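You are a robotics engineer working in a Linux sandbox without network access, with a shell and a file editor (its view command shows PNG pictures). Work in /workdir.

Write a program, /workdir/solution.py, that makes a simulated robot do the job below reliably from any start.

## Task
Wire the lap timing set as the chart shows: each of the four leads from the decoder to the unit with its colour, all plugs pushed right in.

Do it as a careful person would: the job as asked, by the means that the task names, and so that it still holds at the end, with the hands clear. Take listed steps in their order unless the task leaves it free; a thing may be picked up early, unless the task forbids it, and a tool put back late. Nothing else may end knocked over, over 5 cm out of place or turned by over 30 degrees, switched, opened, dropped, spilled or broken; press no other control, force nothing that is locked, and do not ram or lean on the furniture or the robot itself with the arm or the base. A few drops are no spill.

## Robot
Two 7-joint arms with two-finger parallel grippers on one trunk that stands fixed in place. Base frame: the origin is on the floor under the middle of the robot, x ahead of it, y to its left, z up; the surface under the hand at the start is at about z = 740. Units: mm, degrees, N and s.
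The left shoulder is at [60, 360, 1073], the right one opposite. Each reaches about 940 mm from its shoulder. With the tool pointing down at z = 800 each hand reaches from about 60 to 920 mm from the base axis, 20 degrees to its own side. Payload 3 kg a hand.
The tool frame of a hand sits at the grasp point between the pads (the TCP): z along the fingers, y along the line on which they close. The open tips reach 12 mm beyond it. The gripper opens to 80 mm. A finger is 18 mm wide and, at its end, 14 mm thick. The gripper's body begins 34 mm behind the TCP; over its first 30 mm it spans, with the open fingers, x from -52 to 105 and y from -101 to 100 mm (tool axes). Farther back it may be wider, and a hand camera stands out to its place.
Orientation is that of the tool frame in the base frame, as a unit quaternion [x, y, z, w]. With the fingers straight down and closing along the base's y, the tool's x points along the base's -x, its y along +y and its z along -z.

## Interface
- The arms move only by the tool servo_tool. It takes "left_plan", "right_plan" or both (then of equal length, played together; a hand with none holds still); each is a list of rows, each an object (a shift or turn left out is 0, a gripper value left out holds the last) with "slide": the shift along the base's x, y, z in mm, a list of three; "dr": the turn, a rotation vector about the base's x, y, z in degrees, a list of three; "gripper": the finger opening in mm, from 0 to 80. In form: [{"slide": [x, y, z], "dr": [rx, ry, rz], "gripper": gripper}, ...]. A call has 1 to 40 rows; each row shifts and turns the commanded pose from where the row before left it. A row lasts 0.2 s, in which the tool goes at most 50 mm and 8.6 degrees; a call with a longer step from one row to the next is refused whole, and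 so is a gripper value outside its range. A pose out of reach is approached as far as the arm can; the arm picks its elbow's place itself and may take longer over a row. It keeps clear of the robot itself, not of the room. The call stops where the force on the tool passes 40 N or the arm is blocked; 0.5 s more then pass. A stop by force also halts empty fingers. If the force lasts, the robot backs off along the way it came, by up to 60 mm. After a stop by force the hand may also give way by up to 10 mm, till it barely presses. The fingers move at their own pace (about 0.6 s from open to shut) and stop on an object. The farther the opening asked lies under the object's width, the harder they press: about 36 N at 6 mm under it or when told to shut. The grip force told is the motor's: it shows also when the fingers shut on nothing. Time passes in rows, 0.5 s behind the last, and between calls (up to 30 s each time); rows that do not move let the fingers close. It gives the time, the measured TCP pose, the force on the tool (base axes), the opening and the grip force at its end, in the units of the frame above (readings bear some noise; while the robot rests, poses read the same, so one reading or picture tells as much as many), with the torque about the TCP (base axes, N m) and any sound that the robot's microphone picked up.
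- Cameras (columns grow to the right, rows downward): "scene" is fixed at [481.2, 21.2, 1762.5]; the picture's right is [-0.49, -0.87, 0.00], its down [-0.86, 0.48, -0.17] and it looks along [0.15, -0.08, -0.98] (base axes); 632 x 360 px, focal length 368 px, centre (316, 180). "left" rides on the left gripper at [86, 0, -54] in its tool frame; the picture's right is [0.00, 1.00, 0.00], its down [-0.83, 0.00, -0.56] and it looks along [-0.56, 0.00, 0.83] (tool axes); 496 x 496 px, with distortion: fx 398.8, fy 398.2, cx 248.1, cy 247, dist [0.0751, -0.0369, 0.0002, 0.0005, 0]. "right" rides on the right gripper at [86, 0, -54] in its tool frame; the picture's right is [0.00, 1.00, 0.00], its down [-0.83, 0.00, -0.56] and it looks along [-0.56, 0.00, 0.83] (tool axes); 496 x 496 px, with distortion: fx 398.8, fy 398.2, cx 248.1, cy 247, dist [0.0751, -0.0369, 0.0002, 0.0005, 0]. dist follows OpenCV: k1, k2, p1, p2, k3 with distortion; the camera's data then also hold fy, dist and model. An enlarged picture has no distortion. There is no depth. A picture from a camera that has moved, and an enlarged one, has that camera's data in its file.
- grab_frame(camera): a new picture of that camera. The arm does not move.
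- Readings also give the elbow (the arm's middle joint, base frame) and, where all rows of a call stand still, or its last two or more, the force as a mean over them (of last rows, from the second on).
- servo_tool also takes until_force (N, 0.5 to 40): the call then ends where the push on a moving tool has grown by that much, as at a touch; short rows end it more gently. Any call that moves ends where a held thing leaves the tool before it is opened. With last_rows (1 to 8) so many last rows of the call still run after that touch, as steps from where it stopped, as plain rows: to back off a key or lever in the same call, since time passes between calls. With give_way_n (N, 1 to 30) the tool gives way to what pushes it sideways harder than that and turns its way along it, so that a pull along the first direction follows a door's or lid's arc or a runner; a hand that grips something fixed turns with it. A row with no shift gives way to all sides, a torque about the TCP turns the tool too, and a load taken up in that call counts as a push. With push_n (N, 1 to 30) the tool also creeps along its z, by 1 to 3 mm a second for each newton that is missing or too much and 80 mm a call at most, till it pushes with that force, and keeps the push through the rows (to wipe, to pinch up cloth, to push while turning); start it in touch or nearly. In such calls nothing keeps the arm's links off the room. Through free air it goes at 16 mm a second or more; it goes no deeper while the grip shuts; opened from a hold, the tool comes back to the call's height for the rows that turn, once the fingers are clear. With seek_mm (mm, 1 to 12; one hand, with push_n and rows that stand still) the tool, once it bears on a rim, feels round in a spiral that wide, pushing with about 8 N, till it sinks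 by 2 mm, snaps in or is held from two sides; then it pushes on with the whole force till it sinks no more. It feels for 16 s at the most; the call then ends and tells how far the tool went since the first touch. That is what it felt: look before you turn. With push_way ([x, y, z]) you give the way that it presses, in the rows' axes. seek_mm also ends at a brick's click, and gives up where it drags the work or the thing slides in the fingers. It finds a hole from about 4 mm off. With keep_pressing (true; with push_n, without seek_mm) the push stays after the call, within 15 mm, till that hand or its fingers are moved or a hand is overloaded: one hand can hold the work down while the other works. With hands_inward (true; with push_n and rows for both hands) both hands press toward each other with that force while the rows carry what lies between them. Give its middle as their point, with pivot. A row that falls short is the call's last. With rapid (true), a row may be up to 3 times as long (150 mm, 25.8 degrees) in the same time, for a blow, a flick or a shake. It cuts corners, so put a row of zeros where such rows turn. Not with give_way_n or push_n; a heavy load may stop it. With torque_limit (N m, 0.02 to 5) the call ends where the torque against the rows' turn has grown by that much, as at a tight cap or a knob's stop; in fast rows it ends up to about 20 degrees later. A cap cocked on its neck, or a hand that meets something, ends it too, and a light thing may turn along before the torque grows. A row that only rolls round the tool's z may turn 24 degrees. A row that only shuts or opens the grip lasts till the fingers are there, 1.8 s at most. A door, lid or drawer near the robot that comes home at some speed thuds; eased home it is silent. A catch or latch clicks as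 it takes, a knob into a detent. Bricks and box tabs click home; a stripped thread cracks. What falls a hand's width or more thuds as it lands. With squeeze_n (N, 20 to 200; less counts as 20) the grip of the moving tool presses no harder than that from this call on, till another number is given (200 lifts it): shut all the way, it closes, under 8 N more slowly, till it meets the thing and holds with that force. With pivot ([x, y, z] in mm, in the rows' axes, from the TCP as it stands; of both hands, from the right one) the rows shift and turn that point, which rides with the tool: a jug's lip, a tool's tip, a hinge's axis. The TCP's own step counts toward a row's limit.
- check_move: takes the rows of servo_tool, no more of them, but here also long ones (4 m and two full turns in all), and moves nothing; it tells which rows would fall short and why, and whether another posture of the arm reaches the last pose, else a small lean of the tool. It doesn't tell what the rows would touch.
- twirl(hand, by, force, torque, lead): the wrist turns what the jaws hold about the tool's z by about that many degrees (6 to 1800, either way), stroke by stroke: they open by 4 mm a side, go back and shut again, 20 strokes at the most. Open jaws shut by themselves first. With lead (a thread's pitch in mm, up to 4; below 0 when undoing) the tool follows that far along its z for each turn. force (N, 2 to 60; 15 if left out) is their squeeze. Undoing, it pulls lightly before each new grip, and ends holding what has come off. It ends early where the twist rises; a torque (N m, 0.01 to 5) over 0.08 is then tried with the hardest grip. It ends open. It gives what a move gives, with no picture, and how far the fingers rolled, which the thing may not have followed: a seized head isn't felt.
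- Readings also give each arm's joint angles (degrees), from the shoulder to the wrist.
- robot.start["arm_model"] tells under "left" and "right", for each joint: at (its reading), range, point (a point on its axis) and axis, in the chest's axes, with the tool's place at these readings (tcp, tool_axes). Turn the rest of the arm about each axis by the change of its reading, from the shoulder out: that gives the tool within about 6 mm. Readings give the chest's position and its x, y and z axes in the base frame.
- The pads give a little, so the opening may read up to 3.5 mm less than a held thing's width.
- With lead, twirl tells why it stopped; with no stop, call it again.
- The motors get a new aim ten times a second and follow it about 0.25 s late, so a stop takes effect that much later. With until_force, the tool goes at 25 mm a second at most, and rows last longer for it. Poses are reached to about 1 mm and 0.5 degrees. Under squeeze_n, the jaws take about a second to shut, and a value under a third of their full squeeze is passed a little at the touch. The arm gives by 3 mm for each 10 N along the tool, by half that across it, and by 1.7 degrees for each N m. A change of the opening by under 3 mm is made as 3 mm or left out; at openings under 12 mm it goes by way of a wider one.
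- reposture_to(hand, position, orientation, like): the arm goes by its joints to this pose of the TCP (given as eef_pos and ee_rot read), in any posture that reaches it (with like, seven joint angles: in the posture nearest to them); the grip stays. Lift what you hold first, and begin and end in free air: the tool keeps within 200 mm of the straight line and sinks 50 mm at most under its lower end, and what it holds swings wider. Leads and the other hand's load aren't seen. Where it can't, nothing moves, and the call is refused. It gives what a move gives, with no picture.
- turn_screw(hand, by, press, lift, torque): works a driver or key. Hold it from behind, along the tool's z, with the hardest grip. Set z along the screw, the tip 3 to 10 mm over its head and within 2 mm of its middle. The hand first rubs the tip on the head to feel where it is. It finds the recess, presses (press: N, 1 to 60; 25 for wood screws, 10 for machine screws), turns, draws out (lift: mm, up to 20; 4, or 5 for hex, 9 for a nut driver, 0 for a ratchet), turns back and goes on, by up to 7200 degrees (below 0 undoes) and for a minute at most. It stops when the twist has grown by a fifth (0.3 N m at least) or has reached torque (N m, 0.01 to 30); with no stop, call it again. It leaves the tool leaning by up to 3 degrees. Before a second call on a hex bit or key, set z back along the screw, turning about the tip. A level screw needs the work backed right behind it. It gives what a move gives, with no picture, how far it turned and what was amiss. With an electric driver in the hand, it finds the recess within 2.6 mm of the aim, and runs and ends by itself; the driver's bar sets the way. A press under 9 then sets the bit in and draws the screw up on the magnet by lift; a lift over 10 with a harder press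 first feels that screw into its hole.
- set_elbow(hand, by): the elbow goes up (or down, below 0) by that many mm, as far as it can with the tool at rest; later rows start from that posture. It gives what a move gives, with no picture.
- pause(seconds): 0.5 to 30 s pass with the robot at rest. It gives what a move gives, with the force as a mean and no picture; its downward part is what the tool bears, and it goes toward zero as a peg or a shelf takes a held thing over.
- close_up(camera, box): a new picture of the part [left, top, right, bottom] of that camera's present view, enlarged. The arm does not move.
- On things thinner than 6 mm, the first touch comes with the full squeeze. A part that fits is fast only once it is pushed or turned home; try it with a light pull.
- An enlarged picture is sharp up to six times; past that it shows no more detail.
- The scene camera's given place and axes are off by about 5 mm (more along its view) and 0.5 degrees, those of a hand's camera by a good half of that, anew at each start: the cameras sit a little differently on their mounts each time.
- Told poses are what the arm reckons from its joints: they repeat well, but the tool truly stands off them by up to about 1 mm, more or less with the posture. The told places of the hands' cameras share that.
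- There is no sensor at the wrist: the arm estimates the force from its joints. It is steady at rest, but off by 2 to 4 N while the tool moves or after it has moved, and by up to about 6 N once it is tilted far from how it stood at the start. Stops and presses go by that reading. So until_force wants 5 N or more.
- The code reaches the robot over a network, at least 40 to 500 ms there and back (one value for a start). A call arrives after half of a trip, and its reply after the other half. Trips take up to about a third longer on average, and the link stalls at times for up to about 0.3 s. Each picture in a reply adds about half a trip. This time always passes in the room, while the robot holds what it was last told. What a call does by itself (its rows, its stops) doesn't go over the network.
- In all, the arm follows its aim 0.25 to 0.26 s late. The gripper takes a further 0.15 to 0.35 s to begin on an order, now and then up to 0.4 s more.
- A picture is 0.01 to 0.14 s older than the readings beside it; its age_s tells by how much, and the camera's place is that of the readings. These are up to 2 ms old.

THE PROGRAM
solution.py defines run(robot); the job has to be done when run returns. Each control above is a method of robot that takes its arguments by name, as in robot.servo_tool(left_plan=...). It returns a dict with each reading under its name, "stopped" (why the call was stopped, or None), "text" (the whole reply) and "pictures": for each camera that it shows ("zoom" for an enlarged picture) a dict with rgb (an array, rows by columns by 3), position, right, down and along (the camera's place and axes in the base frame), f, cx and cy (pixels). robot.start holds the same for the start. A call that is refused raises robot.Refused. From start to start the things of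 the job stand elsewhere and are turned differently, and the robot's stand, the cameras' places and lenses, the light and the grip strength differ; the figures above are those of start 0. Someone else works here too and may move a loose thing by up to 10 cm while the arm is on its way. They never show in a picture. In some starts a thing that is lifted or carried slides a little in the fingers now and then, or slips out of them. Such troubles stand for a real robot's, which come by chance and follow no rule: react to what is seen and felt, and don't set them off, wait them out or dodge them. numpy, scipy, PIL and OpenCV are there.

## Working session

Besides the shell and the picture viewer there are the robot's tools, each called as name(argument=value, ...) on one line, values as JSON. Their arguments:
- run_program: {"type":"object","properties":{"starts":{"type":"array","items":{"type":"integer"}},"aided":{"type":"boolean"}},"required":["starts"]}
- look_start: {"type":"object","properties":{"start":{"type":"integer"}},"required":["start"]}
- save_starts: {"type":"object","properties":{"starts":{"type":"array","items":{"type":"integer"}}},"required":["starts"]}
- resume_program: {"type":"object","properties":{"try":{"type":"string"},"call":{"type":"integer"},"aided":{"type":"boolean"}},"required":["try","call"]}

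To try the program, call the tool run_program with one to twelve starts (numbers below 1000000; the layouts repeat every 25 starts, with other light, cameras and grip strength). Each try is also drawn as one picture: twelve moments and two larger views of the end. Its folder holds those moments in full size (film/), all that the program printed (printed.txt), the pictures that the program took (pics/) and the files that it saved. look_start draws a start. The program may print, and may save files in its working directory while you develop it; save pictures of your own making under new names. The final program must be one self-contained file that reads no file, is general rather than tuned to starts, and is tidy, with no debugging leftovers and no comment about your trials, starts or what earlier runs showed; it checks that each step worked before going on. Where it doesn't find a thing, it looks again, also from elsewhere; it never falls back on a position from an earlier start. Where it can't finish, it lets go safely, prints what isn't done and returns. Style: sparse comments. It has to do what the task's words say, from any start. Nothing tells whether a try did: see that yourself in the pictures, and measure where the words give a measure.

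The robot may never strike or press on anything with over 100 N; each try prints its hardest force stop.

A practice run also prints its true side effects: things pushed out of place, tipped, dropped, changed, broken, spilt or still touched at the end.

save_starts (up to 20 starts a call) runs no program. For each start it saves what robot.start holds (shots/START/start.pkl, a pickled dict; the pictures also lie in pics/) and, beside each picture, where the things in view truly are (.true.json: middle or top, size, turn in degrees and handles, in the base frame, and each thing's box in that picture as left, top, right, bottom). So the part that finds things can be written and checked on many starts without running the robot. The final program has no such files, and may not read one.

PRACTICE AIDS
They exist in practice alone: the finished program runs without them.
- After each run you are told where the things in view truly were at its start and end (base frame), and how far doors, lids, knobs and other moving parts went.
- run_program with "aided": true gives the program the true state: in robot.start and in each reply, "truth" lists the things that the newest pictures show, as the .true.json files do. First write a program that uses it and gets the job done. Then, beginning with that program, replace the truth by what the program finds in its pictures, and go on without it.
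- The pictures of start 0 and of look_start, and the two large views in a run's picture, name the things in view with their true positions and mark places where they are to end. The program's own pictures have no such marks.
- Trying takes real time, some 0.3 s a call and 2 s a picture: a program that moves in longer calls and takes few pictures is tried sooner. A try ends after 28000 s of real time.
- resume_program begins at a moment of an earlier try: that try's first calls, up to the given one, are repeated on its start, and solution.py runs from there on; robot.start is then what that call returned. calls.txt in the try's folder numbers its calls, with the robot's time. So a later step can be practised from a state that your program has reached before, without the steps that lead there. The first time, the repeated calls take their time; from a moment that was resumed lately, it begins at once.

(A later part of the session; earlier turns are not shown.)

run_program(starts=[100,101,102,103,104,105,106,107,108,111,112,113])

```text
start 100: the program ran to its end; ended at 440 s after 255 calls; force stops 0; side effects: none; picture: runs/015_start100/film.png
truly, at the start (base frame, mm): red lead middle [557.0, -21.0, 743.0]; red plug middle [674.0, -39.0, 746.0], turned -116.0 degrees; red plug middle [644.0, -102.0, 746.0], turned -116.0 degrees; yellow lead middle [475.0, 211.0, 744.0]; yellow plug middle [589.0, 251.0, 746.0], turned -88.0 degrees; yellow plug middle [592.0, 181.0, 747.0], turned -88.0 degrees; blue lead middle [581.0, 167.0, 743.0]; blue plug middle [700.0, 152.0, 746.0], turned -114.0 degrees; blue plug middle [672.0, 89.0, 746.0], turned -114.0 degrees; green lead middle [595.0, -323.0, 743.0]; green plug middle [696.0,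 -262.0, 746.0], turned -76.0 degrees; green plug middle [713.0, -329.0, 746.0], turned -76.0 degrees
truly, at the end (base frame, mm): red lead middle [595.0, -31.0, 752.0]; red plug middle [505.0, 78.0, 746.0], turned 8.0 degrees; red plug middle [752.0, 15.0, 779.0], turned -90.0 degrees; yellow lead middle [615.0, 143.0, 751.0]; yellow plug middle [632.0, 318.0, 746.0], turned -20.0 degrees; yellow plug middle [753.0, 55.0, 780.0], turned -90.0 degrees; blue lead middle [637.0, -59.0, 751.0]; blue plug middle [674.0, 120.0, 746.0], turned -21.0 degrees; blue plug middle [754.0, -170.0, 780.0], turned -90.0 degrees; green lead middle [658.0, -150.0, 760.0]; green plug middle [752.0, -25.0, 780.0], turned -90.0 degrees; green plug middle [752.0, -275.0, 780.0], turned -90.0 degrees
Trying again: there is no plug in the green socket of the unit.
Trying again: there is no plug in the green socket of the unit.
Trying again: there is no plug in the green socket of the unit.
Trying again: there is no plug in the green socket of the unit.
Trying again: there is no plug in the blue socket of the decoder.
Trying again: there is no plug in the blue socket of the decoder.
Trying again: there is no plug in the blue socket of the decoder.
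Trying again: there is no plug in the blue socket of the decoder.
Trying again: there is no plug in the red socket of the unit.
Trying again: there is no plug in the red socket of the unit.
Trying again: there is no plug in the red socket of the unit.
Trying again: there is no plug in the red socket of the unit.
Trying again: there is no plug in the yellow socket of the unit.
Trying again: there is no plug in the yellow socket of the unit.
Trying again: there is no plug in the yellow socket of the unit.
Trying again: there is no plug in the yellow socket of the unit.
Not done: red socket of the unit, yellow socket of the unit, blue socket of the decoder

start 101: the program ran to its end; ended at 382 s after 212 calls; force stops 0; side effects: none; picture: runs/015_start101/film.png
truly, at the start (base frame, mm): red lead middle [539.0, -30.0, 743.0]; red plug middle [655.0, -56.0, 746.0], turned -114.0 degrees; red plug middle [620.0, -116.0, 746.0], turned -121.0 degrees; yellow lead middle [488.0, 116.0, 743.0]; yellow plug middle [608.0, 100.0, 746.0], turned -114.0 degrees; yellow plug middle [579.0, 37.0, 747.0], turned -117.0 degrees; blue lead middle [600.0, 49.0, 743.0]; blue plug middle [717.0, 78.0, 746.0], turned -92.0 degrees; blue plug middle [714.0, 8.0, 746.0], turned -93.0 degrees; green lead middle [542.0, -368.0, 743.0]; green plug middle [624.0, -284.0, 746.0], turned -61.0 degrees; green plug middle [658.0, -345.0, 746.0], turned -61.0 degrees; wiring chart middle [950.0, -55.0, 926.0], turned -90.0 degrees
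truly, at the end (base frame, mm): red lead middle [595.0, -76.0, 754.0]; red plug middle [516.0, 39.0, 746.0], turned 2.0 degrees; red plug middle [752.0, -35.0, 780.0], turned -90.0 degrees; yellow lead middle [602.0, 50.0, 751.0]; yellow plug middle [614.0, 205.0, 746.0], turned -27.0 degrees; yellow plug middle [754.0, 5.0, 779.0], turned -90.0 degrees; blue lead middle [641.0, -168.0, 759.0]; blue plug middle [753.0, -115.0, 780.0], turned -90.0 degrees; blue plug middle [753.0, -220.0, 780.0], turned -90.0 degrees; green lead middle [657.0, -201.0, 759.0]; green plug middle [751.0, -75.0, 780.0], turned -88.0 degrees; green plug middle [751.0, -325.0, 779.0], turned -91.0 degrees
Trying again: there is no plug in the yellow socket of the unit.
Trying again: there is no plug in the yellow socket of the unit.
Trying again: there is no plug in the yellow socket of the unit.
Trying again: there is no plug in the yellow socket of the unit.
Trying again: there is no plug in the red socket of the unit.
Trying again: there is no plug in the red socket of the unit.
Trying again: there is no plug in the red socket of the unit.
Trying again: there is no plug in the red socket of the unit.
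Not done: red socket of the unit, yellow socket of the unit

start 102: the program ran to its end; ended at 534 s after 245 calls; force stops 0; side effects: none; picture: runs/015_start102/film.png
truly, at the start (base frame, mm): red lead middle [530.0, -178.0, 743.0]; red plug middle [614.0, -94.0, 746.0], turned -62.0 degrees; red plug middle [647.0, -156.0, 746.0], turned -62.0 degrees; yellow lead middle [574.0, 126.0, 743.0]; yellow plug middle [684.0, 175.0, 746.0], turned -83.0 degrees; yellow plug middle [693.0, 106.0, 746.0], turned -83.0 degrees; blue lead middle [561.0, -55.0, 743.0]; blue plug middle [654.0, 22.0, 746.0], turned -68.0 degrees; blue plug middle [681.0, -43.0, 746.0], turned -68.0 degrees; green lead middle [602.0, -403.0, 743.0]; green plug middle [711.0, -358.0, 746.0], turned -85.0 degrees; green plug middle [718.0, -428.0, 746.0], turned -85.0 degrees
truly, at the end (base frame, mm): red lead middle [624.0, 41.0, 754.0]; red plug middle [752.0, 150.0, 780.0], turned -90.0 degrees; red plug middle [648.0, -139.0, 746.0], turned -157.0 degrees; yellow lead middle [641.0, 1.0, 758.0]; yellow plug middle [754.0, 50.0, 780.0], turned -90.0 degrees; yellow plug middle [754.0, -45.0, 780.0], turned -90.0 degrees; blue lead middle [641.0, -220.0, 761.0]; blue plug middle [753.0, -165.0, 780.0], turned -90.0 degrees; blue plug middle [754.0, -270.0, 780.0], turned -90.0 degrees; green lead middle [658.0, -250.0, 760.0]; green plug middle [752.0, -125.0, 780.0], turned -90.0 degrees; green plug middle [752.0, -375.0, 780.0], turned -91.0 degrees
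Trying again: there is no plug in the yellow socket of the unit.
Trying again: there is no plug in the yellow socket of the unit.
Trying again: there is no plug in the red socket of the decoder.
Trying again: there is no plug in the red socket of the decoder.
Trying again: there is no plug in the red socket of the decoder.
Trying again: there is no plug in the red socket of the decoder.
Trying again: there is no plug in the green socket of the unit.
Trying again: there is no plug in the green socket of the unit.
Trying again: stopped in row 6 (right hand): the held thing left the tool; the commanded pose is now the measured one.
Trying again: the plug did not enter the blue socket of the unit.
Not done: red socket of the decoder

start 103: the program ran to its end; ended at 522 s after 284 calls; force stops 0; side effects: none; picture: runs/015_start103/film.png
truly, at the start (base frame, mm): red lead middle [573.0, -162.0, 743.0]; red plug middle [671.0, -100.0, 746.0], turned -73.0 degrees; red plug middle [693.0, -160.0, 746.0], turned -78.0 degrees; yellow lead middle [450.0, 176.0, 743.0]; yellow plug middle [567.0, 206.0, 746.0], turned -93.0 degrees; yellow plug middle [564.0, 136.0, 746.0], turned -93.0 degrees; blue lead middle [521.0, 39.0, 743.0]; blue plug middle [633.0, 83.0, 746.0], turned -85.0 degrees; blue plug middle [639.0, 14.0, 746.0], turned -85.0 degrees; green lead middle [568.0, -243.0, 744.0]; green plug middle [687.0, -215.0, 746.0], turned -90.0 degrees; green plug middle [676.0, -282.0, 746.0], turned -97.0 degrees
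truly, at the end (base frame, mm): red lead middle [621.0, 168.0, 754.0]; red plug middle [752.0, 250.0, 780.0], turned -90.0 degrees; red plug middle [646.0, 0.0, 748.0], turned -165.0 degrees; yellow lead middle [641.0, 98.0, 759.0]; yellow plug middle [754.0, 150.0, 780.0], turned -89.0 degrees; yellow plug middle [754.0, 55.0, 780.0], turned -90.0 degrees; blue lead middle [641.0, -119.0, 760.0]; blue plug middle [754.0, -65.0, 780.0], turned -90.0 degrees; blue plug middle [754.0, -170.0, 780.0], turned -90.0 degrees; green lead middle [657.0, -148.0, 760.0]; green plug middle [752.0, -25.0, 780.0], turned -90.0 degrees; green plug middle [750.0, -274.0, 780.0], turned -94.0 degrees
Trying again: there is no plug in the red socket of the decoder.
Trying again: there is no plug in the red socket of the decoder.
Trying again: there is no plug in the red socket of the decoder.
Trying again: there is no plug in the red socket of the decoder.
Trying again: there is no plug in the yellow socket of the unit.
Trying again: there is no plug in the yellow socket of the unit.
Trying again: there is no plug in the yellow socket of the unit.
Trying again: there is no plug in the yellow socket of the unit.
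Trying again: there is no plug in the blue socket of the decoder.
Trying again: there is no plug in the blue socket of the decoder.
Not done: red socket of the decoder

start 104: the program ran to its end; ended at 337 s after 185 calls; force stops 0; side effects: none; picture: runs/015_start104/film.png
truly, at the start (base frame, mm): red lead middle [560.0, -13.0, 743.0]; red plug middle [673.0, 23.0, 746.0], turned -89.0 degrees; red plug middle [674.0, -47.0, 746.0], turned -89.0 degrees; yellow lead middle [483.0, 241.0, 743.0]; yellow plug middle [602.0, 267.0, 746.0], turned -93.0 degrees; yellow plug middle [594.0, 198.0, 747.0], turned -94.0 degrees; blue lead middle [601.0, 188.0, 743.0]; blue plug middle [718.0, 157.0, 746.0], turned -122.0 degrees; blue plug middle [681.0, 98.0, 746.0], turned -122.0 degrees; green lead middle [481.0, -120.0, 743.0]; green plug middle [599.0, -119.0, 746.0], turned -106.0 degrees; green plug middle [580.0, -186.0, 746.0], turned -106.0 degrees
truly, at the end (base frame, mm): red lead middle [655.0, 183.0, 761.0]; red plug middle [752.0, 300.0, 780.0], turned -90.0 degrees; red plug middle [752.0, 65.0, 780.0], turned -90.0 degrees; yellow lead middle [612.0, 182.0, 750.0]; yellow plug middle [635.0, 349.0, 746.0], turned -25.0 degrees; yellow plug middle [753.0, 105.0, 780.0], turned -90.0 degrees; blue lead middle [641.0, -69.0, 761.0]; blue plug middle [753.0, -15.0, 780.0], turned -90.0 degrees; blue plug middle [754.0, -120.0, 780.0], turned -90.0 degrees; green lead middle [657.0, -100.0, 760.0]; green plug middle [750.0, 25.0, 780.0], turned -89.0 degrees; green plug middle [751.0, -224.0, 780.0], turned -91.0 degrees
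Trying again: there is no plug in the yellow socket of the unit.
Trying again: there is no plug in the yellow socket of the unit.
Trying again: there is no plug in the yellow socket of the unit.
Trying again: there is no plug in the yellow socket of the unit.
Trying again: there is no plug in the red socket of the decoder.
Trying again: there is no plug in the red socket of the decoder.
Not done: yellow socket of the unit

start 105: the program ran to its end; ended at 1070 s after 541 calls; force stops 0; side effects: timing blue lead a is still touched; picture: runs/015_start105/film.png
truly, at the start (base frame, mm): red lead middle [563.0, -31.0, 743.0]; red plug middle [682.0, -15.0, 746.0], turned -92.0 degrees; red plug middle [669.0, -83.0, 746.0], turned -99.0 degrees; yellow lead middle [528.0, 284.0, 743.0]; yellow plug middle [645.0, 256.0, 746.0], turned -120.0 degrees; yellow plug middle [610.0, 196.0, 746.0], turned -120.0 degrees; blue lead middle [603.0, -23.0, 744.0]; blue plug middle [709.0, 24.0, 746.0], turned -86.0 degrees; blue plug middle [726.0, -48.0, 746.0], turned -90.0 degrees; green lead middle [536.0, -295.0, 743.0]; green plug middle [609.0, -202.0, 746.0], turned -56.0 degrees; green plug middle [649.0, -259.0, 746.0], turned -56.0 degrees
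truly, at the end (base frame, mm): red lead middle [654.0, 133.0, 765.0]; red plug middle [752.0, 250.0, 780.0], turned -90.0 degrees; red plug middle [752.0, 15.0, 781.0], turned -90.0 degrees; yellow lead middle [641.0, 104.0, 759.0]; yellow plug middle [754.0, 150.0, 780.0], turned -90.0 degrees; yellow plug middle [754.0, 55.0, 780.0], turned -90.0 degrees; blue lead middle [603.0, -203.0, 748.0]; blue plug middle [677.0, -180.0, 749.0], turned 94.0 degrees; blue plug middle [702.0, -119.0, 746.0], turned 115.0 degrees; green lead middle [657.0, -149.0, 762.0]; green plug middle [751.0, -25.0, 780.0], turned -90.0 degrees; green plug middle [751.0, -274.0, 780.0], turned -93.0 degrees; wiring chart middle [950.0, -5.0, 926.0], turned -90.0 degrees
Trying again: there is no plug in the blue socket of the decoder.
Trying again: there is no plug in the blue socket of the unit.
Trying again: there is no plug in the red socket of the decoder.
Trying again: there is no plug in the red socket of the decoder.
Trying again: there is no plug in the red socket of the decoder.
Trying again: there is no plug in the red socket of the decoder.
Trying again: the plug did not enter the blue socket of the unit.
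Trying again: the plug did not enter the blue socket of the unit.
Trying again: the plug did not enter the blue socket of the unit.
Trying again: stopped in row 5 (right hand): the held thing left the tool; the commanded pose is now the measured one.
Trying again: the plug did not enter the blue socket of the unit.
Trying again: the plug did not enter the blue socket of the unit.
Trying again: the plug did not enter the blue socket of the unit.
Trying again: the plug did not enter the blue socket of the unit.
Trying again: the plug did not enter the blue socket of the unit.
Trying again: the plug did not enter the blue socket of the unit.
Trying again: the plug did not enter the blue socket of the unit.
Trying again: the blue plug did not sit square in the fingers.
Trying again: the blue plug did not sit square in the fingers.
Trying again: the plug did not enter the blue socket of the unit.
Trying again: the plug did not enter the blue socket of the unit.
Trying again: the plug did not enter the blue socket of the unit.
Trying again: the plug did not enter the blue socket of the unit.
Trying again: the blue plug did not sit square in the fingers.
Trying again: the plug did not enter the blue socket of the unit.
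Trying again: the blue plug did not sit square in the fingers.
Trying again: the plug did not enter the blue socket of the unit.
Trying again: the plug did not enter the blue socket of the unit.
Trying again: the plug did not enter the blue socket of the unit.
Trying again: the plug did not enter the blue socket of the decoder.
Trying again: the plug did not enter the blue socket of the unit.
Trying again: the plug did not enter the blue socket of the unit.
Not done: blue socket of the decoder, blue socket of the unit

start 106: the program ran to its end; ended at 321 s after 188 calls; force stops 0; side effects: none; picture: runs/015_start106/film.png
truly, at the start (base frame, mm): red lead middle [575.0, -34.0, 744.0]; red plug middle [688.0, -69.0, 747.0], turned -123.0 degrees; red plug middle [651.0, -127.0, 747.0], turned -127.0 degrees; yellow lead middle [509.0, 179.0, 743.0]; yellow plug middle [627.0, 201.0, 746.0], turned -96.0 degrees; yellow plug middle [620.0, 132.0, 746.0], turned -96.0 degrees; blue lead middle [592.0, -25.0, 744.0]; blue plug middle [670.0, 66.0, 746.0], turned -55.0 degrees; blue plug middle [706.0, 10.0, 746.0], turned -56.0 degrees; green lead middle [543.0, -365.0, 743.0]; green plug middle [629.0, -284.0, 746.0], turned -64.0 degrees; green plug middle [660.0, -346.0, 746.0], turned -64.0 degrees; wiring chart middle [955.0, 63.0, 926.0], turned -91.0 degrees
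truly, at the end (base frame, mm): red lead middle [588.0, -58.0, 753.0]; red plug middle [513.0, 69.0, 746.0], turned -1.0 degrees; red plug middle [752.0, -35.0, 780.0], turned -90.0 degrees; yellow lead middle [640.0, 51.0, 760.0]; yellow plug middle [754.0, 100.0, 780.0], turned -90.0 degrees; yellow plug middle [754.0, 5.0, 780.0], turned -90.0 degrees; blue lead middle [628.0, -126.0, 752.0]; blue plug middle [674.0, 41.0, 746.0], turned -29.0 degrees; blue plug middle [753.0, -220.0, 781.0], turned -90.0 degrees; green lead middle [658.0, -200.0, 759.0]; green plug middle [751.0, -75.0, 779.0], turned -90.0 degrees; green plug middle [752.0, -325.0, 780.0], turned -91.0 degrees
Trying again: the plug did not enter the blue socket of the unit.
Trying again: there is no plug in the blue socket of the decoder.
Trying again: there is no plug in the blue socket of the decoder.
Trying again: there is no plug in the blue socket of the decoder.
Trying again: there is no plug in the blue socket of the decoder.
Trying again: there is no plug in the red socket of the unit.
Trying again: there is no plug in the red socket of the unit.
Trying again: there is no plug in the red socket of the unit.
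Trying again: there is no plug in the red socket of the unit.
Not done: red socket of the unit, blue socket of the decoder

start 107: the program ran to its end; ended at 404 s after 209 calls; force stops 0; side effects: none; picture: runs/015_start107/film.png
truly, at the start (base frame, mm): red lead middle [594.0, 32.0, 743.0]; red plug middle [712.0, 45.0, 746.0], turned -101.0 degrees; red plug middle [699.0, -24.0, 746.0], turned -101.0 degrees; yellow lead middle [493.0, 258.0, 743.0]; yellow plug middle [608.0, 296.0, 746.0], turned -89.0 degrees; yellow plug middle [609.0, 226.0, 746.0], turned -89.0 degrees; blue lead middle [571.0, 184.0, 743.0]; blue plug middle [693.0, 205.0, 746.0], turned -103.0 degrees; blue plug middle [677.0, 136.0, 746.0], turned -103.0 degrees; green lead middle [553.0, -104.0, 743.0]; green plug middle [666.0, -142.0, 746.0], turned -126.0 degrees; green plug middle [625.0, -199.0, 746.0], turned -126.0 degrees; wiring chart middle [947.0, 37.0, 926.0], turned -89.0 degrees
truly, at the end (base frame, mm): red lead middle [640.0, 182.0, 754.0]; red plug middle [752.0, 300.0, 780.0], turned -90.0 degrees; red plug middle [682.0, 3.0, 746.0], turned -156.0 degrees; yellow lead middle [641.0, 152.0, 759.0]; yellow plug middle [754.0, 200.0, 780.0], turned -90.0 degrees; yellow plug middle [754.0, 105.0, 780.0], turned -90.0 degrees; blue lead middle [642.0, -78.0, 760.0]; blue plug middle [753.0, -15.0, 780.0], turned -90.0 degrees; blue plug middle [753.0, -120.0, 780.0], turned -90.0 degrees; green lead middle [658.0, -100.0, 760.0]; green plug middle [751.0, 25.0, 780.0], turned -90.0 degrees; green plug middle [752.0, -225.0, 780.0], turned -90.0 degrees
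Trying again: there is no plug in the yellow socket of the unit.
Trying again: there is no plug in the yellow socket of the unit.
Trying again: there is no plug in the yellow socket of the unit.
Trying again: there is no plug in the yellow socket of the unit.
Trying again: there is no plug in the red socket of the decoder.
Trying again: there is no plug in the red socket of the decoder.
Trying again: there is no plug in the red socket of the decoder.
Trying again: there is no plug in the red socket of the decoder.
Not done: red socket of the decoder

start 108: the program ran to its end; ended at 574 s after 301 calls; force stops 0; side effects: none; picture: runs/015_start108/film.png
truly, at the start (base frame, mm): red lead middle [535.0, -92.0, 743.0]; red plug middle [646.0, -50.0, 746.0], turned -86.0 degrees; red plug middle [650.0, -120.0, 746.0], turned -86.0 degrees; yellow lead middle [504.0, 258.0, 743.0]; yellow plug middle [620.0, 224.0, 746.0], turned -123.0 degrees; yellow plug middle [582.0, 166.0, 747.0], turned -123.0 degrees; blue lead middle [599.0, 157.0, 743.0]; blue plug middle [715.0, 126.0, 746.0], turned -122.0 degrees; blue plug middle [678.0, 66.0, 746.0], turned -122.0 degrees; green lead middle [552.0, -250.0, 743.0]; green plug middle [662.0, -205.0, 746.0], turned -85.0 degrees; green plug middle [668.0, -275.0, 746.0], turned -85.0 degrees
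truly, at the end (base frame, mm): red lead middle [655.0, 133.0, 760.0]; red plug middle [752.0, 250.0, 780.0], turned -90.0 degrees; red plug middle [752.0, 15.0, 780.0], turned -90.0 degrees; yellow lead middle [616.0, 144.0, 751.0]; yellow plug middle [631.0, 320.0, 746.0], turned -19.0 degrees; yellow plug middle [754.0, 55.0, 780.0], turned -89.0 degrees; blue lead middle [641.0, -119.0, 760.0]; blue plug middle [753.0, -65.0, 780.0], turned -90.0 degrees; blue plug middle [754.0, -170.0, 780.0], turned -90.0 degrees; green lead middle [658.0, -150.0, 760.0]; green plug middle [752.0, -25.0, 780.0], turned -90.0 degrees; green plug middle [751.0, -275.0, 780.0], turned -90.0 degrees
Trying again: there is no plug in the blue socket of the decoder.
Trying again: there is no plug in the blue socket of the decoder.
Trying again: there is no plug in the red socket of the decoder.
Trying again: the yellow plug did not sit square in the fingers.
Trying again: stopped in row 1 (left hand): the arm was blocked (forearm on something outside); the commanded pose is now the measured one.
Trying again: stopped in row 1 (left hand): the arm was blocked (forearm on something outside); the commanded pose is now the measured one.
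Trying again: the yellow plug did not sit square in the fingers.
Trying again: stopped in row 1 (left hand): the arm was blocked (forearm on something outside); the commanded pose is now the measured one.
Trying again: stopped in row 1 (left hand): the arm was blocked (forearm on something outside); the commanded pose is now the measured one.
Trying again: stopped in row 1 (left hand): the arm was blocked (forearm on something outside); the commanded pose is now the measured one.
Trying again: stopped in row 7 (left hand): the arm was blocked; the commanded pose is now the measured one.
Trying again: stopped in row 1 (left hand): the arm was blocked (forearm on something outside); the commanded pose is now the measured one.
Trying again: stopped in row 2 (left hand): the arm was blocked; the commanded pose is now the measured one.
Trying again: stopped in row 2 (left hand): the arm was blocked; the commanded pose is now the measured one.
Trying again: stopped in row 1 (left hand): the arm was blocked (forearm on something outside); the commanded pose is now the measured one.
Trying again: stopped in row 1 (left hand): the arm was blocked (forearm on something outside); the commanded pose is now the measured one.
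Trying again: stopped in row 5 (left hand): the arm was blocked (forearm on something outside); the commanded pose is now the measured one.
Trying again: there is no plug in the yellow socket of the unit.
Trying again: there is no plug in the yellow socket of the unit.
Trying again: there is no plug in the yellow socket of the unit.
Trying again: there is no plug in the yellow socket of the unit.
Not done: yellow socket of the unit

start 111: the program ran to its end; ended at 391 s after 212 calls; force stops 0; side effects: none; picture: runs/015_start111/film.png
truly, at the start (base frame, mm): red lead middle [578.0, -24.0, 743.0]; red plug middle [689.0, 9.0, 746.0], turned -90.0 degrees; red plug middle [693.0, -60.0, 746.0], turned -92.0 degrees; yellow lead middle [450.0, 247.0, 743.0]; yellow plug middle [568.0, 274.0, 746.0], turned -94.0 degrees; yellow plug middle [563.0, 204.0, 746.0], turned -94.0 degrees; blue lead middle [531.0, 59.0, 745.0]; blue plug middle [647.0, 127.0, 746.0], turned -69.0 degrees; blue plug middle [632.0, 62.0, 746.0], turned -63.0 degrees; green lead middle [496.0, -20.0, 744.0]; green plug middle [612.0, -41.0, 746.0], turned -115.0 degrees; green plug middle [580.0, -104.0, 746.0], turned -119.0 degrees
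truly, at the end (base frame, mm): red lead middle [654.0, 182.0, 763.0]; red plug middle [751.0, 300.0, 779.0], turned -90.0 degrees; red plug middle [752.0, 65.0, 780.0], turned -90.0 degrees; yellow lead middle [641.0, 155.0, 759.0]; yellow plug middle [754.0, 200.0, 780.0], turned -90.0 degrees; yellow plug middle [754.0, 105.0, 780.0], turned -90.0 degrees; blue lead middle [641.0, -69.0, 760.0]; blue plug middle [753.0, -15.0, 780.0], turned -90.0 degrees; blue plug middle [754.0, -120.0, 780.0], turned -90.0 degrees; green lead middle [658.0, -100.0, 760.0]; green plug middle [752.0, 26.0, 780.0], turned -90.0 degrees; green plug middle [752.0, -224.0, 780.0], turned -90.0 degrees
Trying again: there is no plug in the yellow socket of the unit.
Trying again: there is no plug in the red socket of the decoder.
Trying again: there is no plug in the red socket of the decoder.
Trying again: there is no plug in the red socket of the decoder.
Trying again: stopped in row 6 (right hand): the held thing left the tool; the commanded pose is now the measured one.
All four leads are wired and pushed home.

start 112: the program ran to its end; ended at 296 s after 172 calls; force stops 0; side effects: none; picture: runs/015_start112/film.png
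truly, at the start (base frame, mm): red lead middle [569.0, -95.0, 743.0]; red plug middle [679.0, -55.0, 746.0], turned -85.0 degrees; red plug middle [685.0, -125.0, 746.0], turned -85.0 degrees; yellow lead middle [549.0, 156.0, 745.0]; yellow plug middle [646.0, 230.0, 746.0], turned -70.0 degrees; yellow plug middle [670.0, 162.0, 747.0], turned -69.0 degrees; blue lead middle [555.0, 126.0, 743.0]; blue plug middle [679.0, 112.0, 746.0], turned -112.0 degrees; blue plug middle [640.0, 48.0, 746.0], turned -109.0 degrees; green lead middle [457.0, -152.0, 743.0]; green plug middle [576.0, -149.0, 746.0], turned -106.0 degrees; green plug middle [557.0, -217.0, 746.0], turned -106.0 degrees
truly, at the end (base frame, mm): red lead middle [653.0, 135.0, 764.0]; red plug middle [751.0, 250.0, 780.0], turned -90.0 degrees; red plug middle [751.0, 16.0, 780.0], turned -91.0 degrees; yellow lead middle [640.0, 101.0, 759.0]; yellow plug middle [754.0, 150.0, 780.0], turned -90.0 degrees; yellow plug middle [753.0, 55.0, 780.0], turned -90.0 degrees; blue lead middle [641.0, -119.0, 760.0]; blue plug middle [753.0, -65.0, 779.0], turned -90.0 degrees; blue plug middle [754.0, -170.0, 780.0], turned -90.0 degrees; green lead middle [658.0, -151.0, 760.0]; green plug middle [750.0, -25.0, 780.0], turned -89.0 degrees; green plug middle [752.0, -274.0, 780.0], turned -90.0 degrees
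Trying again: there is no plug in the blue socket of the decoder.
Trying again: there is no plug in the blue socket of the decoder.
Trying again: there is no plug in the blue socket of the decoder.
Trying again: there is no plug in the blue socket of the decoder.
Trying again: there is no plug in the red socket of the decoder.
All four leads are wired and pushed home.

start 113: the program ran to its end; ended at 338 s after 179 calls; force stops 0; side effects: none; picture: runs/015_start113/film.png
truly, at the start (base frame, mm): red lead middle [540.0, -67.0, 743.0]; red plug middle [623.0, 8.0, 746.0], turned -73.0 degrees; red plug middle [665.0, -54.0, 746.0], turned -67.0 degrees; yellow lead middle [467.0, 287.0, 743.0]; yellow plug middle [588.0, 279.0, 746.0], turned -110.0 degrees; yellow plug middle [564.0, 214.0, 746.0], turned -110.0 degrees; blue lead middle [586.0, 75.0, 743.0]; blue plug middle [666.0, 165.0, 746.0], turned -59.0 degrees; blue plug middle [702.0, 105.0, 746.0], turned -59.0 degrees; green lead middle [520.0, -112.0, 744.0]; green plug middle [639.0, -116.0, 747.0], turned -108.0 degrees; green plug middle [615.0, -179.0, 746.0], turned -109.0 degrees
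truly, at the end (base frame, mm): red lead middle [655.0, 183.0, 760.0]; red plug middle [752.0, 300.0, 780.0], turned -90.0 degrees; red plug middle [752.0, 65.0, 780.0], turned -90.0 degrees; yellow lead middle [641.0, 151.0, 760.0]; yellow plug middle [754.0, 200.0, 780.0], turned -90.0 degrees; yellow plug middle [754.0, 105.0, 780.0], turned -90.0 degrees; blue lead middle [586.0, -47.0, 752.0]; blue plug middle [511.0, 126.0, 746.0], turned 15.0 degrees; blue plug middle [754.0, -120.0, 780.0], turned -90.0 degrees; green lead middle [659.0, -100.0, 760.0]; green plug middle [752.0, 26.0, 780.0], turned -90.0 degrees; green plug middle [752.0, -225.0, 780.0], turned -90.0 degrees
Trying again: the green cord was missed.
Trying again: there is no plug in the blue socket of the decoder.
Trying again: there is no plug in the blue socket of the decoder.
Trying again: there is no plug in the blue socket of the decoder.
Trying again: there is no plug in the blue socket of the decoder.
Not done: blue socket of the decoder
```

```bash
cd /workdir && wc -l src/*.py dbg.py && cat build.sh && cat src/a_head.py src/b_see.py
```

```text
   80 src/a_head.py
  242 src/b_see.py
   69 src/c_map.py
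   90 src/d_near.py
  101 src/e_arm.py
  315 src/f_plan.py
  354 src/g_job.py
   32 dbg.py
 1283 total
#!/bin/bash
# build.sh [final]
cd /workdir
if [ "$1" = final ]; then cat src/[a-y]_*.py | grep -v '#dbg' > solution.py; else cat src/[a-y]_*.py dbg.py $1 > solution.py; fi
python -c "import ast;ast.parse(open('solution.py').read())" && wc -l solution.py
"""Wires the lap timing set: each lead goes from the decoder to the unit with its colour."""
import itertools
from collections import Counter
from dataclasses import dataclass, field, replace

import cv2
import numpy as np
from scipy.ndimage import gaussian_filter1d, map_coordinates
from scipy.optimize import least_squares, minimize
from scipy.sparse import csr_matrix
from scipy.sparse.csgraph import dijkstra
from scipy.spatial import cKDTree
from scipy.spatial.transform import Rotation as Rot

UP = np.array([0.0, 0.0, 1.0])
TABLE = 740.0

# The kit, in mm. A plug's frame: origin in the middle of its body, x toward the tip, z up.
HUES = {'red': (-20, 10), 'yellow': (32, 70), 'green': (105, 165), 'blue': (200, 240)}
BODY = np.array([13.0, 8.0, 6.5])
BOOT = 10.0
TIP = {'red': 10.0, 'yellow': 14.0, 'green': 9.0, 'blue': 13.0}
HOLE = {'red': (3.3, 3.3), 'yellow': (2.2, 2.2), 'green': (6.8, 2.8), 'blue': (6.7, 4.6)}
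ROUND = ('red', 'yellow')
CORD, CORD_STEP = 372.0, 4.0
LABEL_Z, SOCKET_Z = 21.0, 40.0
DECODER = (94.0, 70.0)
UNITS = {'red': (43.0, 70.0), 'yellow': (37.0, 115.0), 'green': (43.0, 70.0), 'blue': (48.0, 125.0)}

# The hand: camera axes in the tool frame, the TCP in camera axes, and the outline of a pad.
MOUNT = np.array([[0, 1, 0], [-0.827, 0, -0.5622], [-0.5622, 0, 0.827]])
TCP_IN_CAMERA = np.array([0.0, 40.8, 93.2])
PAD = np.array([[9.0, 9.2, 9.4], [5.5, 0, 12.1], [2.5, 0, 12.3], [1.7, 0, 10.3], [-3.0, 0, 12.2],
                [-6.8, 0, 11.3], [-8.8, 0, 6.0], [-5.4, 0, 1.5], [-8.9, 0, 1.4], [-9.1, 0, -5.0],
                [-8.3, 7.9, -5.5], [9.3, 7.7, -5.8], [8.7, 9.2, -5.2]])


class Mishap(Exception):
    """A step didn't work out."""


def others(colour):
    return [c for c in HUES if c != colour]


def norm(vector):
    return np.linalg.norm(vector, axis=-1)


def level(point, z):
    return np.asarray(point) * [1, 1, 0] + z * UP


def bearing(vector):
    return np.degrees(np.arctan2(vector[..., 1], vector[..., 0]))


def wrap(angle):
    return (angle + 180.0) % 360.0 - 180.0


def heading(yaw):
    angle = np.radians(yaw)
    return np.stack([np.cos(angle), np.sin(angle), 0 * angle], axis=-1)


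def turned(yaw, pitch=0.0, roll=0.0):
    """A frame turned by yaw, its x raised by pitch, rolled about that x."""
    return Rot.from_euler('ZYX', np.stack(np.broadcast_arrays(yaw, -pitch, roll), axis=-1), degrees=True)


def hand_pose(yaw, tilt):
    """Fingers down and leaning toward the heading by tilt, the camera behind them."""
    return turned(yaw, tilt) * Rot.from_quat([0, 1, 0, 0])


def hand_yaw(rotation):
    return wrap(bearing(rotation.apply([0, 1, 0])) - 90)


# ---------------------------------------------------------------- seeing

class View:
    """A picture with its camera, and how strongly each pixel shows each lead's colour."""

    def __init__(self, picture, position, axes, gains):
        self.position, self.axes = np.asarray(position, float), np.asarray(axes, float)
        self.focal = np.array([picture['f'], picture.get('fy', picture['f'])], float)
        self.centre = np.array([picture['cx'], picture['cy']], float)
        self.dist = np.asarray(picture.get('dist', np.zeros(5)), float)
        self.rgb = picture['rgb'].astype(np.float32) * np.float32(gains)
        self.size = np.array(self.rgb.shape[1::-1])
        hsv = cv2.cvtColor(cv2.GaussianBlur(self.rgb, (0, 0), 0.6) / 255, cv2.COLOR_RGB2HSV)
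        hue = (hsv[..., 0] + 60) % 360 - 60
        vivid = hsv[..., 1] * hsv[..., 2] / (hsv[..., 2] + 0.04)
        self.colour = {c: np.where((hue > lo) & (hue < hi), vivid, 0).astype(np.float32)
                       for c, (lo, hi) in HUES.items()}
        self.cover = {}
        for colour, strength in self.colour.items():
            full = np.clip(cv2.dilate(strength, np.ones((5, 5))), 0.32, 0.7)
            self.cover[colour] = np.clip((strength / full - 0.5) / 0.5 + 0.5, 0, 1)

    def project(self, points):
        q = (np.asarray(points, float) - self.position) @ self.axes.T
        n = q[..., :2] / np.maximum(q[..., 2:], 1.0)
        r2 = np.minimum((n ** 2).sum(-1, keepdims=True), 1.0)
        return n * (1 + self.dist[0] * r2 + self.dist[1] * r2 ** 2) * self.focal + self.centre

    def rays(self, pixels):
        seen = (np.asarray(pixels, float) - self.centre) / self.focal
        n = seen
        for _ in range(4):
            r2 = (n ** 2).sum(-1, keepdims=True)
            n = seen / (1 + self.dist[0] * r2 + self.dist[1] * r2 ** 2)
        return n @ self.axes[:2] + self.axes[2]

    def meet(self, pixels, point, normal=UP):
        """Where the pixels' rays meet a plane."""
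        rays = self.rays(pixels)
        return self.position + rays * (((point - self.position) @ normal) / (rays @ normal))[..., None]

    def shows(self, points, margin=3):
        uv = self.project(points)
        return ((uv > margin) & (uv < self.size - margin)).all(-1)

    def sample(self, image, points):
        uv = self.project(points).astype(np.float32)
        return cv2.remap(image, uv[..., 0], uv[..., 1], cv2.INTER_LINEAR)


def white_gains(picture):
    """Channel gains that make the bench, which fills most of the picture, neutral."""
    grey = np.median(picture['rgb'][:picture['rgb'].shape[0] // 2].reshape(-1, 3), axis=0)
    return grey.mean() / grey


def fit_mount(pictures, gap):
    """Finds the TCP in camera axes and the camera's roll from the outlines of the open pads."""
    bright = np.max([p['rgb'].max(2) for p in pictures], axis=0)
    bright = cv2.GaussianBlur(np.log(bright + 12.0), (0, 0), 0.8)
    view = View(pictures[0], np.zeros(3), np.eye(3), np.ones(3))
    points, ahead, sides = [], [], []
    for side in (1, -1):
        outline = ((PAD + [0, gap / 2, 0]) * [1, side, 1]) @ MOUNT.T
        for a, b in zip(outline, np.roll(outline, -1, 0)):
            count = max(1, int(np.linalg.norm((b - a)[:2]) / 0.8))
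            for share in (np.arange(count) + 0.5) / count:
                points.append(a + (b - a) * share)
                ahead.append(a + (b - a) * (share + 0.01))
                sides.append(side)
    points = np.array(points)
    along = view.project(np.array(ahead) + TCP_IN_CAMERA) - view.project(points + TCP_IN_CAMERA)
    outward = np.c_[-along[:, 1], along[:, 0]] * (sides / np.linalg.norm(along, axis=1))[:, None]

    def cost(x, width):
        c, s = np.cos(x[3] / 50), np.sin(x[3] / 50)
        uv = view.project((points + TCP_IN_CAMERA + x[:3]) @ np.array([[c, s, 0], [-s, c, 0], [0, 0, 1]]))
        outer, inner = (map_coordinates(bright, (uv + k * width * outward).T[::-1], order=1, mode='nearest')
                        for k in (1, -1))
        return -np.tanh(outer - inner).mean()

    grid = itertools.product(np.arange(-8, 8.1), np.arange(-8, 8.1), np.arange(-10, 10.1, 2.5), [0])
    x = min(map(np.array, grid), key=lambda g: cost(g, 3))
    for width in (2.5, 1.0):
        simplex = x + np.vstack([np.zeros(4), 0.5 * np.eye(4)])
        x = minimize(cost, x, args=(width,), method='Nelder-Mead',
                     options={'initial_simplex': simplex, 'xatol': 0.01}).x
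    return TCP_IN_CAMERA + x[:3], Rot.from_rotvec([0, 0, x[3] / 50]).as_matrix()


def find_labels(view):
    """The coloured labels under the sockets, as (colour, middle)."""
    found = []
    for colour, strength in view.colour.items():
        mask = cv2.morphologyEx((strength > 0.2).astype(np.uint8), cv2.MORPH_CLOSE, np.ones((3, 5)))
        for outline in cv2.findContours(mask, cv2.RETR_EXTERNAL, cv2.CHAIN_APPROX_NONE)[0]:
            pixels = outline[:, 0].astype(float)
            if len(pixels) < 24 or pixels.min() < 2 or (pixels > view.size - 3).any():
                continue
            if view.rays(pixels)[:, 2].max() > -0.2:
                continue
            rough = view.meet(pixels.mean(0), UP * (TABLE + LABEL_Z))
            flat = view.meet(pixels, rough, heading(0))
            low, high = flat.min(0), flat.max(0)
            width, height = (high - low)[1:]
            filled = cv2.contourArea(cv2.convexHull(flat[:, 1:].astype(np.float32))) / max(width * height, 1)
            if 27 < width < 39 and 7.5 < height < 18 and filled > 0.72:
                found.append((colour, view.meet(view.project((low + high) / 2), UP * (TABLE + LABEL_Z))))
    return found


def rounded_box(half, radius):
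    bevel = radius * np.array([[0, 1, 1], [1, 0, 1], [1, 1, 0], [0.3, 0.3, 1], [0.3, 1, 0.3], [1, 0.3, 0.3]])
    return np.array([(half - b) * s for b in bevel for s in itertools.product((1, -1), repeat=3)])


def cone(x0, r0, x1, r1):
    ring = np.linspace(0, 2 * np.pi, 8, endpoint=False)
    return np.vstack([np.c_[np.full(8, x), r * np.cos(ring), r * np.sin(ring)] for x, r in ((x0, r0), (x1, r1))])


BODY_SHAPE = rounded_box(BODY, 1.5)
BOOT_SHAPE = cone(-BODY[0], 4.1, -BODY[0] - BOOT, 2.8)
CORD_SHAPE = cone(-BODY[0] - BOOT, 2.0, -BODY[0] - BOOT - 7, 2.0)
MARK_SHAPE = np.array([[x, y, BODY[2]] for x in (3.0, 13.0) for y in (-2.0, 2.0)])


def outside(corners, points):
    """How far the points lie outside the flat convex hull of the corners; below 0 inside."""
    hull = corners[cv2.convexHull(np.float32(corners[:, :2]), returnPoints=False)[:, 0], :2]
    edges = np.roll(hull, -1, 0) - hull
    normals = np.c_[edges[:, 1], -edges[:, 0]] / (norm(edges)[:, None] + 1e-9)
    return (points[..., :2] @ normals.T - (hull * normals).sum(1)).max(-1)


def fit_outline(view, colour, place, x, shapes, blurs, prior=lambda x: []):
    """Fits place(x) = (middle, rotation) so that the shapes cover the colour. Gives x and the misfit."""
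    def distance(x, pixels, parts=shapes):
        middle, rotation = place(x)
        frame = rotation.as_matrix()
        return np.min([outside(view.project(middle + part @ frame.T), pixels) for part in parts], axis=0)

    scale = view.focal[0] / ((place(x)[0] - view.position) @ view.axes[2])
    misfit = 1.0
    for blur in blurs:
        soft = max(blur * scale, 0.45)
        middle, rotation = place(x)
        corners = view.project(middle + rotation.apply(np.vstack(shapes)))
        band = max(4 * soft, 2.5 * scale)
        low = np.maximum(corners.min(0) - band, 0).astype(int)
        high = np.minimum(corners.max(0) + band + 1, view.size).astype(int)
        if (high - low).min() < 8:
            return x, 1.0
        step = max(1, int(1.5 * soft))
        pixels = np.mgrid[low[0]:high[0]:step, low[1]:high[1]:step].reshape(2, -1).T
        pixels = pixels[np.abs(distance(x, pixels)) < band]
        hidden = sum(s[pixels[:, 1], pixels[:, 0]] > 0.35 for c, s in view.colour.items() if c != colour) > 0
        skip = hidden & (distance(x, pixels) < 0)
        if colour == 'blue':
            skip |= distance(x, pixels, [MARK_SHAPE]) < 0.7 * scale
        pixels = pixels[~skip]
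        if len(pixels) < 30:
            return x, 1.0
        shown = view.cover[colour][pixels[:, 1], pixels[:, 0]]

        def residuals(x):
            cover = 0.5 - 0.5 * np.tanh(distance(x, pixels) / (1.5 * soft))
            return np.r_[(cover - shown) * 30 / np.sqrt(len(pixels)), prior(x)]

        x = x + least_squares(lambda d: residuals(x + d - 10), np.full(len(x), 10.0), diff_step=0.004,
                              max_nfev=10, xtol=1e-3, ftol=1e-4).x - 10
        misfit = np.sum(residuals(x)[:len(pixels)] ** 2) / 900 * band / (2.5 * scale)
    return x, misfit


@dataclass(eq=False)
class Plug:
    """A plug that lies on the bench; roll is 0 with its upper face up."""
    colour: str
    middle: np.ndarray
    yaw: float
    roll: float = 0.0
    misfit: float = 0.0

    def boot(self):
        return self.middle - (BODY[0] + BOOT) * heading(self.yaw)


def fit_lying(view, colour, middle, yaws, rolls=(0.0,)):
    def placer(roll):
        height = TABLE + (BODY[1] if roll % 180 else BODY[2])
        return lambda x: (np.array([x[0], x[1], height]), turned(3 * x[2], 0, roll))

    def boot_shown(x):
        middle, rotation = placer(0)(x)
        spots = np.mgrid[-26:-18:5j, -1.5:1.5:3j, 0:0:1j].reshape(3, -1).T
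        return view.sample(view.cover[colour], (middle + rotation.apply(spots))[None]).mean()

    shapes = [BODY_SHAPE, BOOT_SHAPE, CORD_SHAPE]
    starts = [np.array([middle[0], middle[1], yaw / 3]) for yaw in yaws]
    x, _ = min((fit_outline(view, colour, placer(0), s, shapes[:1], (1.2, 0.5)) for s in starts), key=lambda f: f[1])
    x = max((x, x + [0, 0, 60]), key=boot_shown)
    fits = [(roll, *fit_outline(view, colour, placer(roll), x, shapes, (0.5, 0.2))) for roll in rolls]
    roll, x, misfit = min(fits, key=lambda f: f[2])
    middle, rotation = placer(roll)(x)
    mark = middle + rotation.apply([[ahead, 0, BODY[2]] for ahead in range(5, 11)])
    if colour == 'blue' and roll == 0 and view.sample(view.cover[colour], mark[None]).mean() > 0.8:
        roll = 180.0
    return Plug(colour, middle, wrap(3 * x[2]), roll, misfit)


def bench_grid(low, high, z, step=1.0):
    x, y = np.mgrid[low[0]:high[0]:step, low[1]:high[1]:step]
    return np.dstack([x, y, np.full(x.shape, z)])


def find_plugs(view, colour, grid, allowed, rolls=(0.0,)):
    """The plugs of a colour that lie on the allowed part of a 1 mm grid."""
    mask = ((view.sample(view.colour[colour], grid) > 0.2) & allowed).astype(np.uint8)
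    mask = cv2.morphologyEx(mask, cv2.MORPH_CLOSE, cv2.getStructuringElement(cv2.MORPH_ELLIPSE, (6, 6)))
    depth = cv2.distanceTransform(mask, cv2.DIST_L2, 5)
    plugs = []
    for _ in range(4):
        peak = np.unravel_index(depth.argmax(), depth.shape)
        if depth[peak] < 5.5:
            break
        around = norm(grid - grid[peak]) < 17
        core = grid[around & (depth > 3.5)][:, :2]
        axis = np.linalg.eigh(np.cov(core.T))[1][:, 1]
        yaw = np.degrees(np.arctan2(axis[1], axis[0]))
        plug = fit_lying(view, colour, core.mean(0), [yaw], rolls)
        if plug.misfit > 0.06:
            other = fit_lying(view, colour, core.mean(0), yaw + np.array([45, 90, 135]), rolls)
            plug = min(plug, other, key=lambda p: p.misfit)
        depth[around] = 0
        if plug.misfit < 0.2 and all(np.linalg.norm(plug.middle - p.middle) > 12 for p in plugs):
            plugs.append(plug)
            local = (grid - plug.middle) @ turned(plug.yaw).as_matrix()
            depth[(np.abs(local[..., 0] + 5) < 22) & (np.abs(local[..., 1]) < 11)] = 0
    return plugs
```

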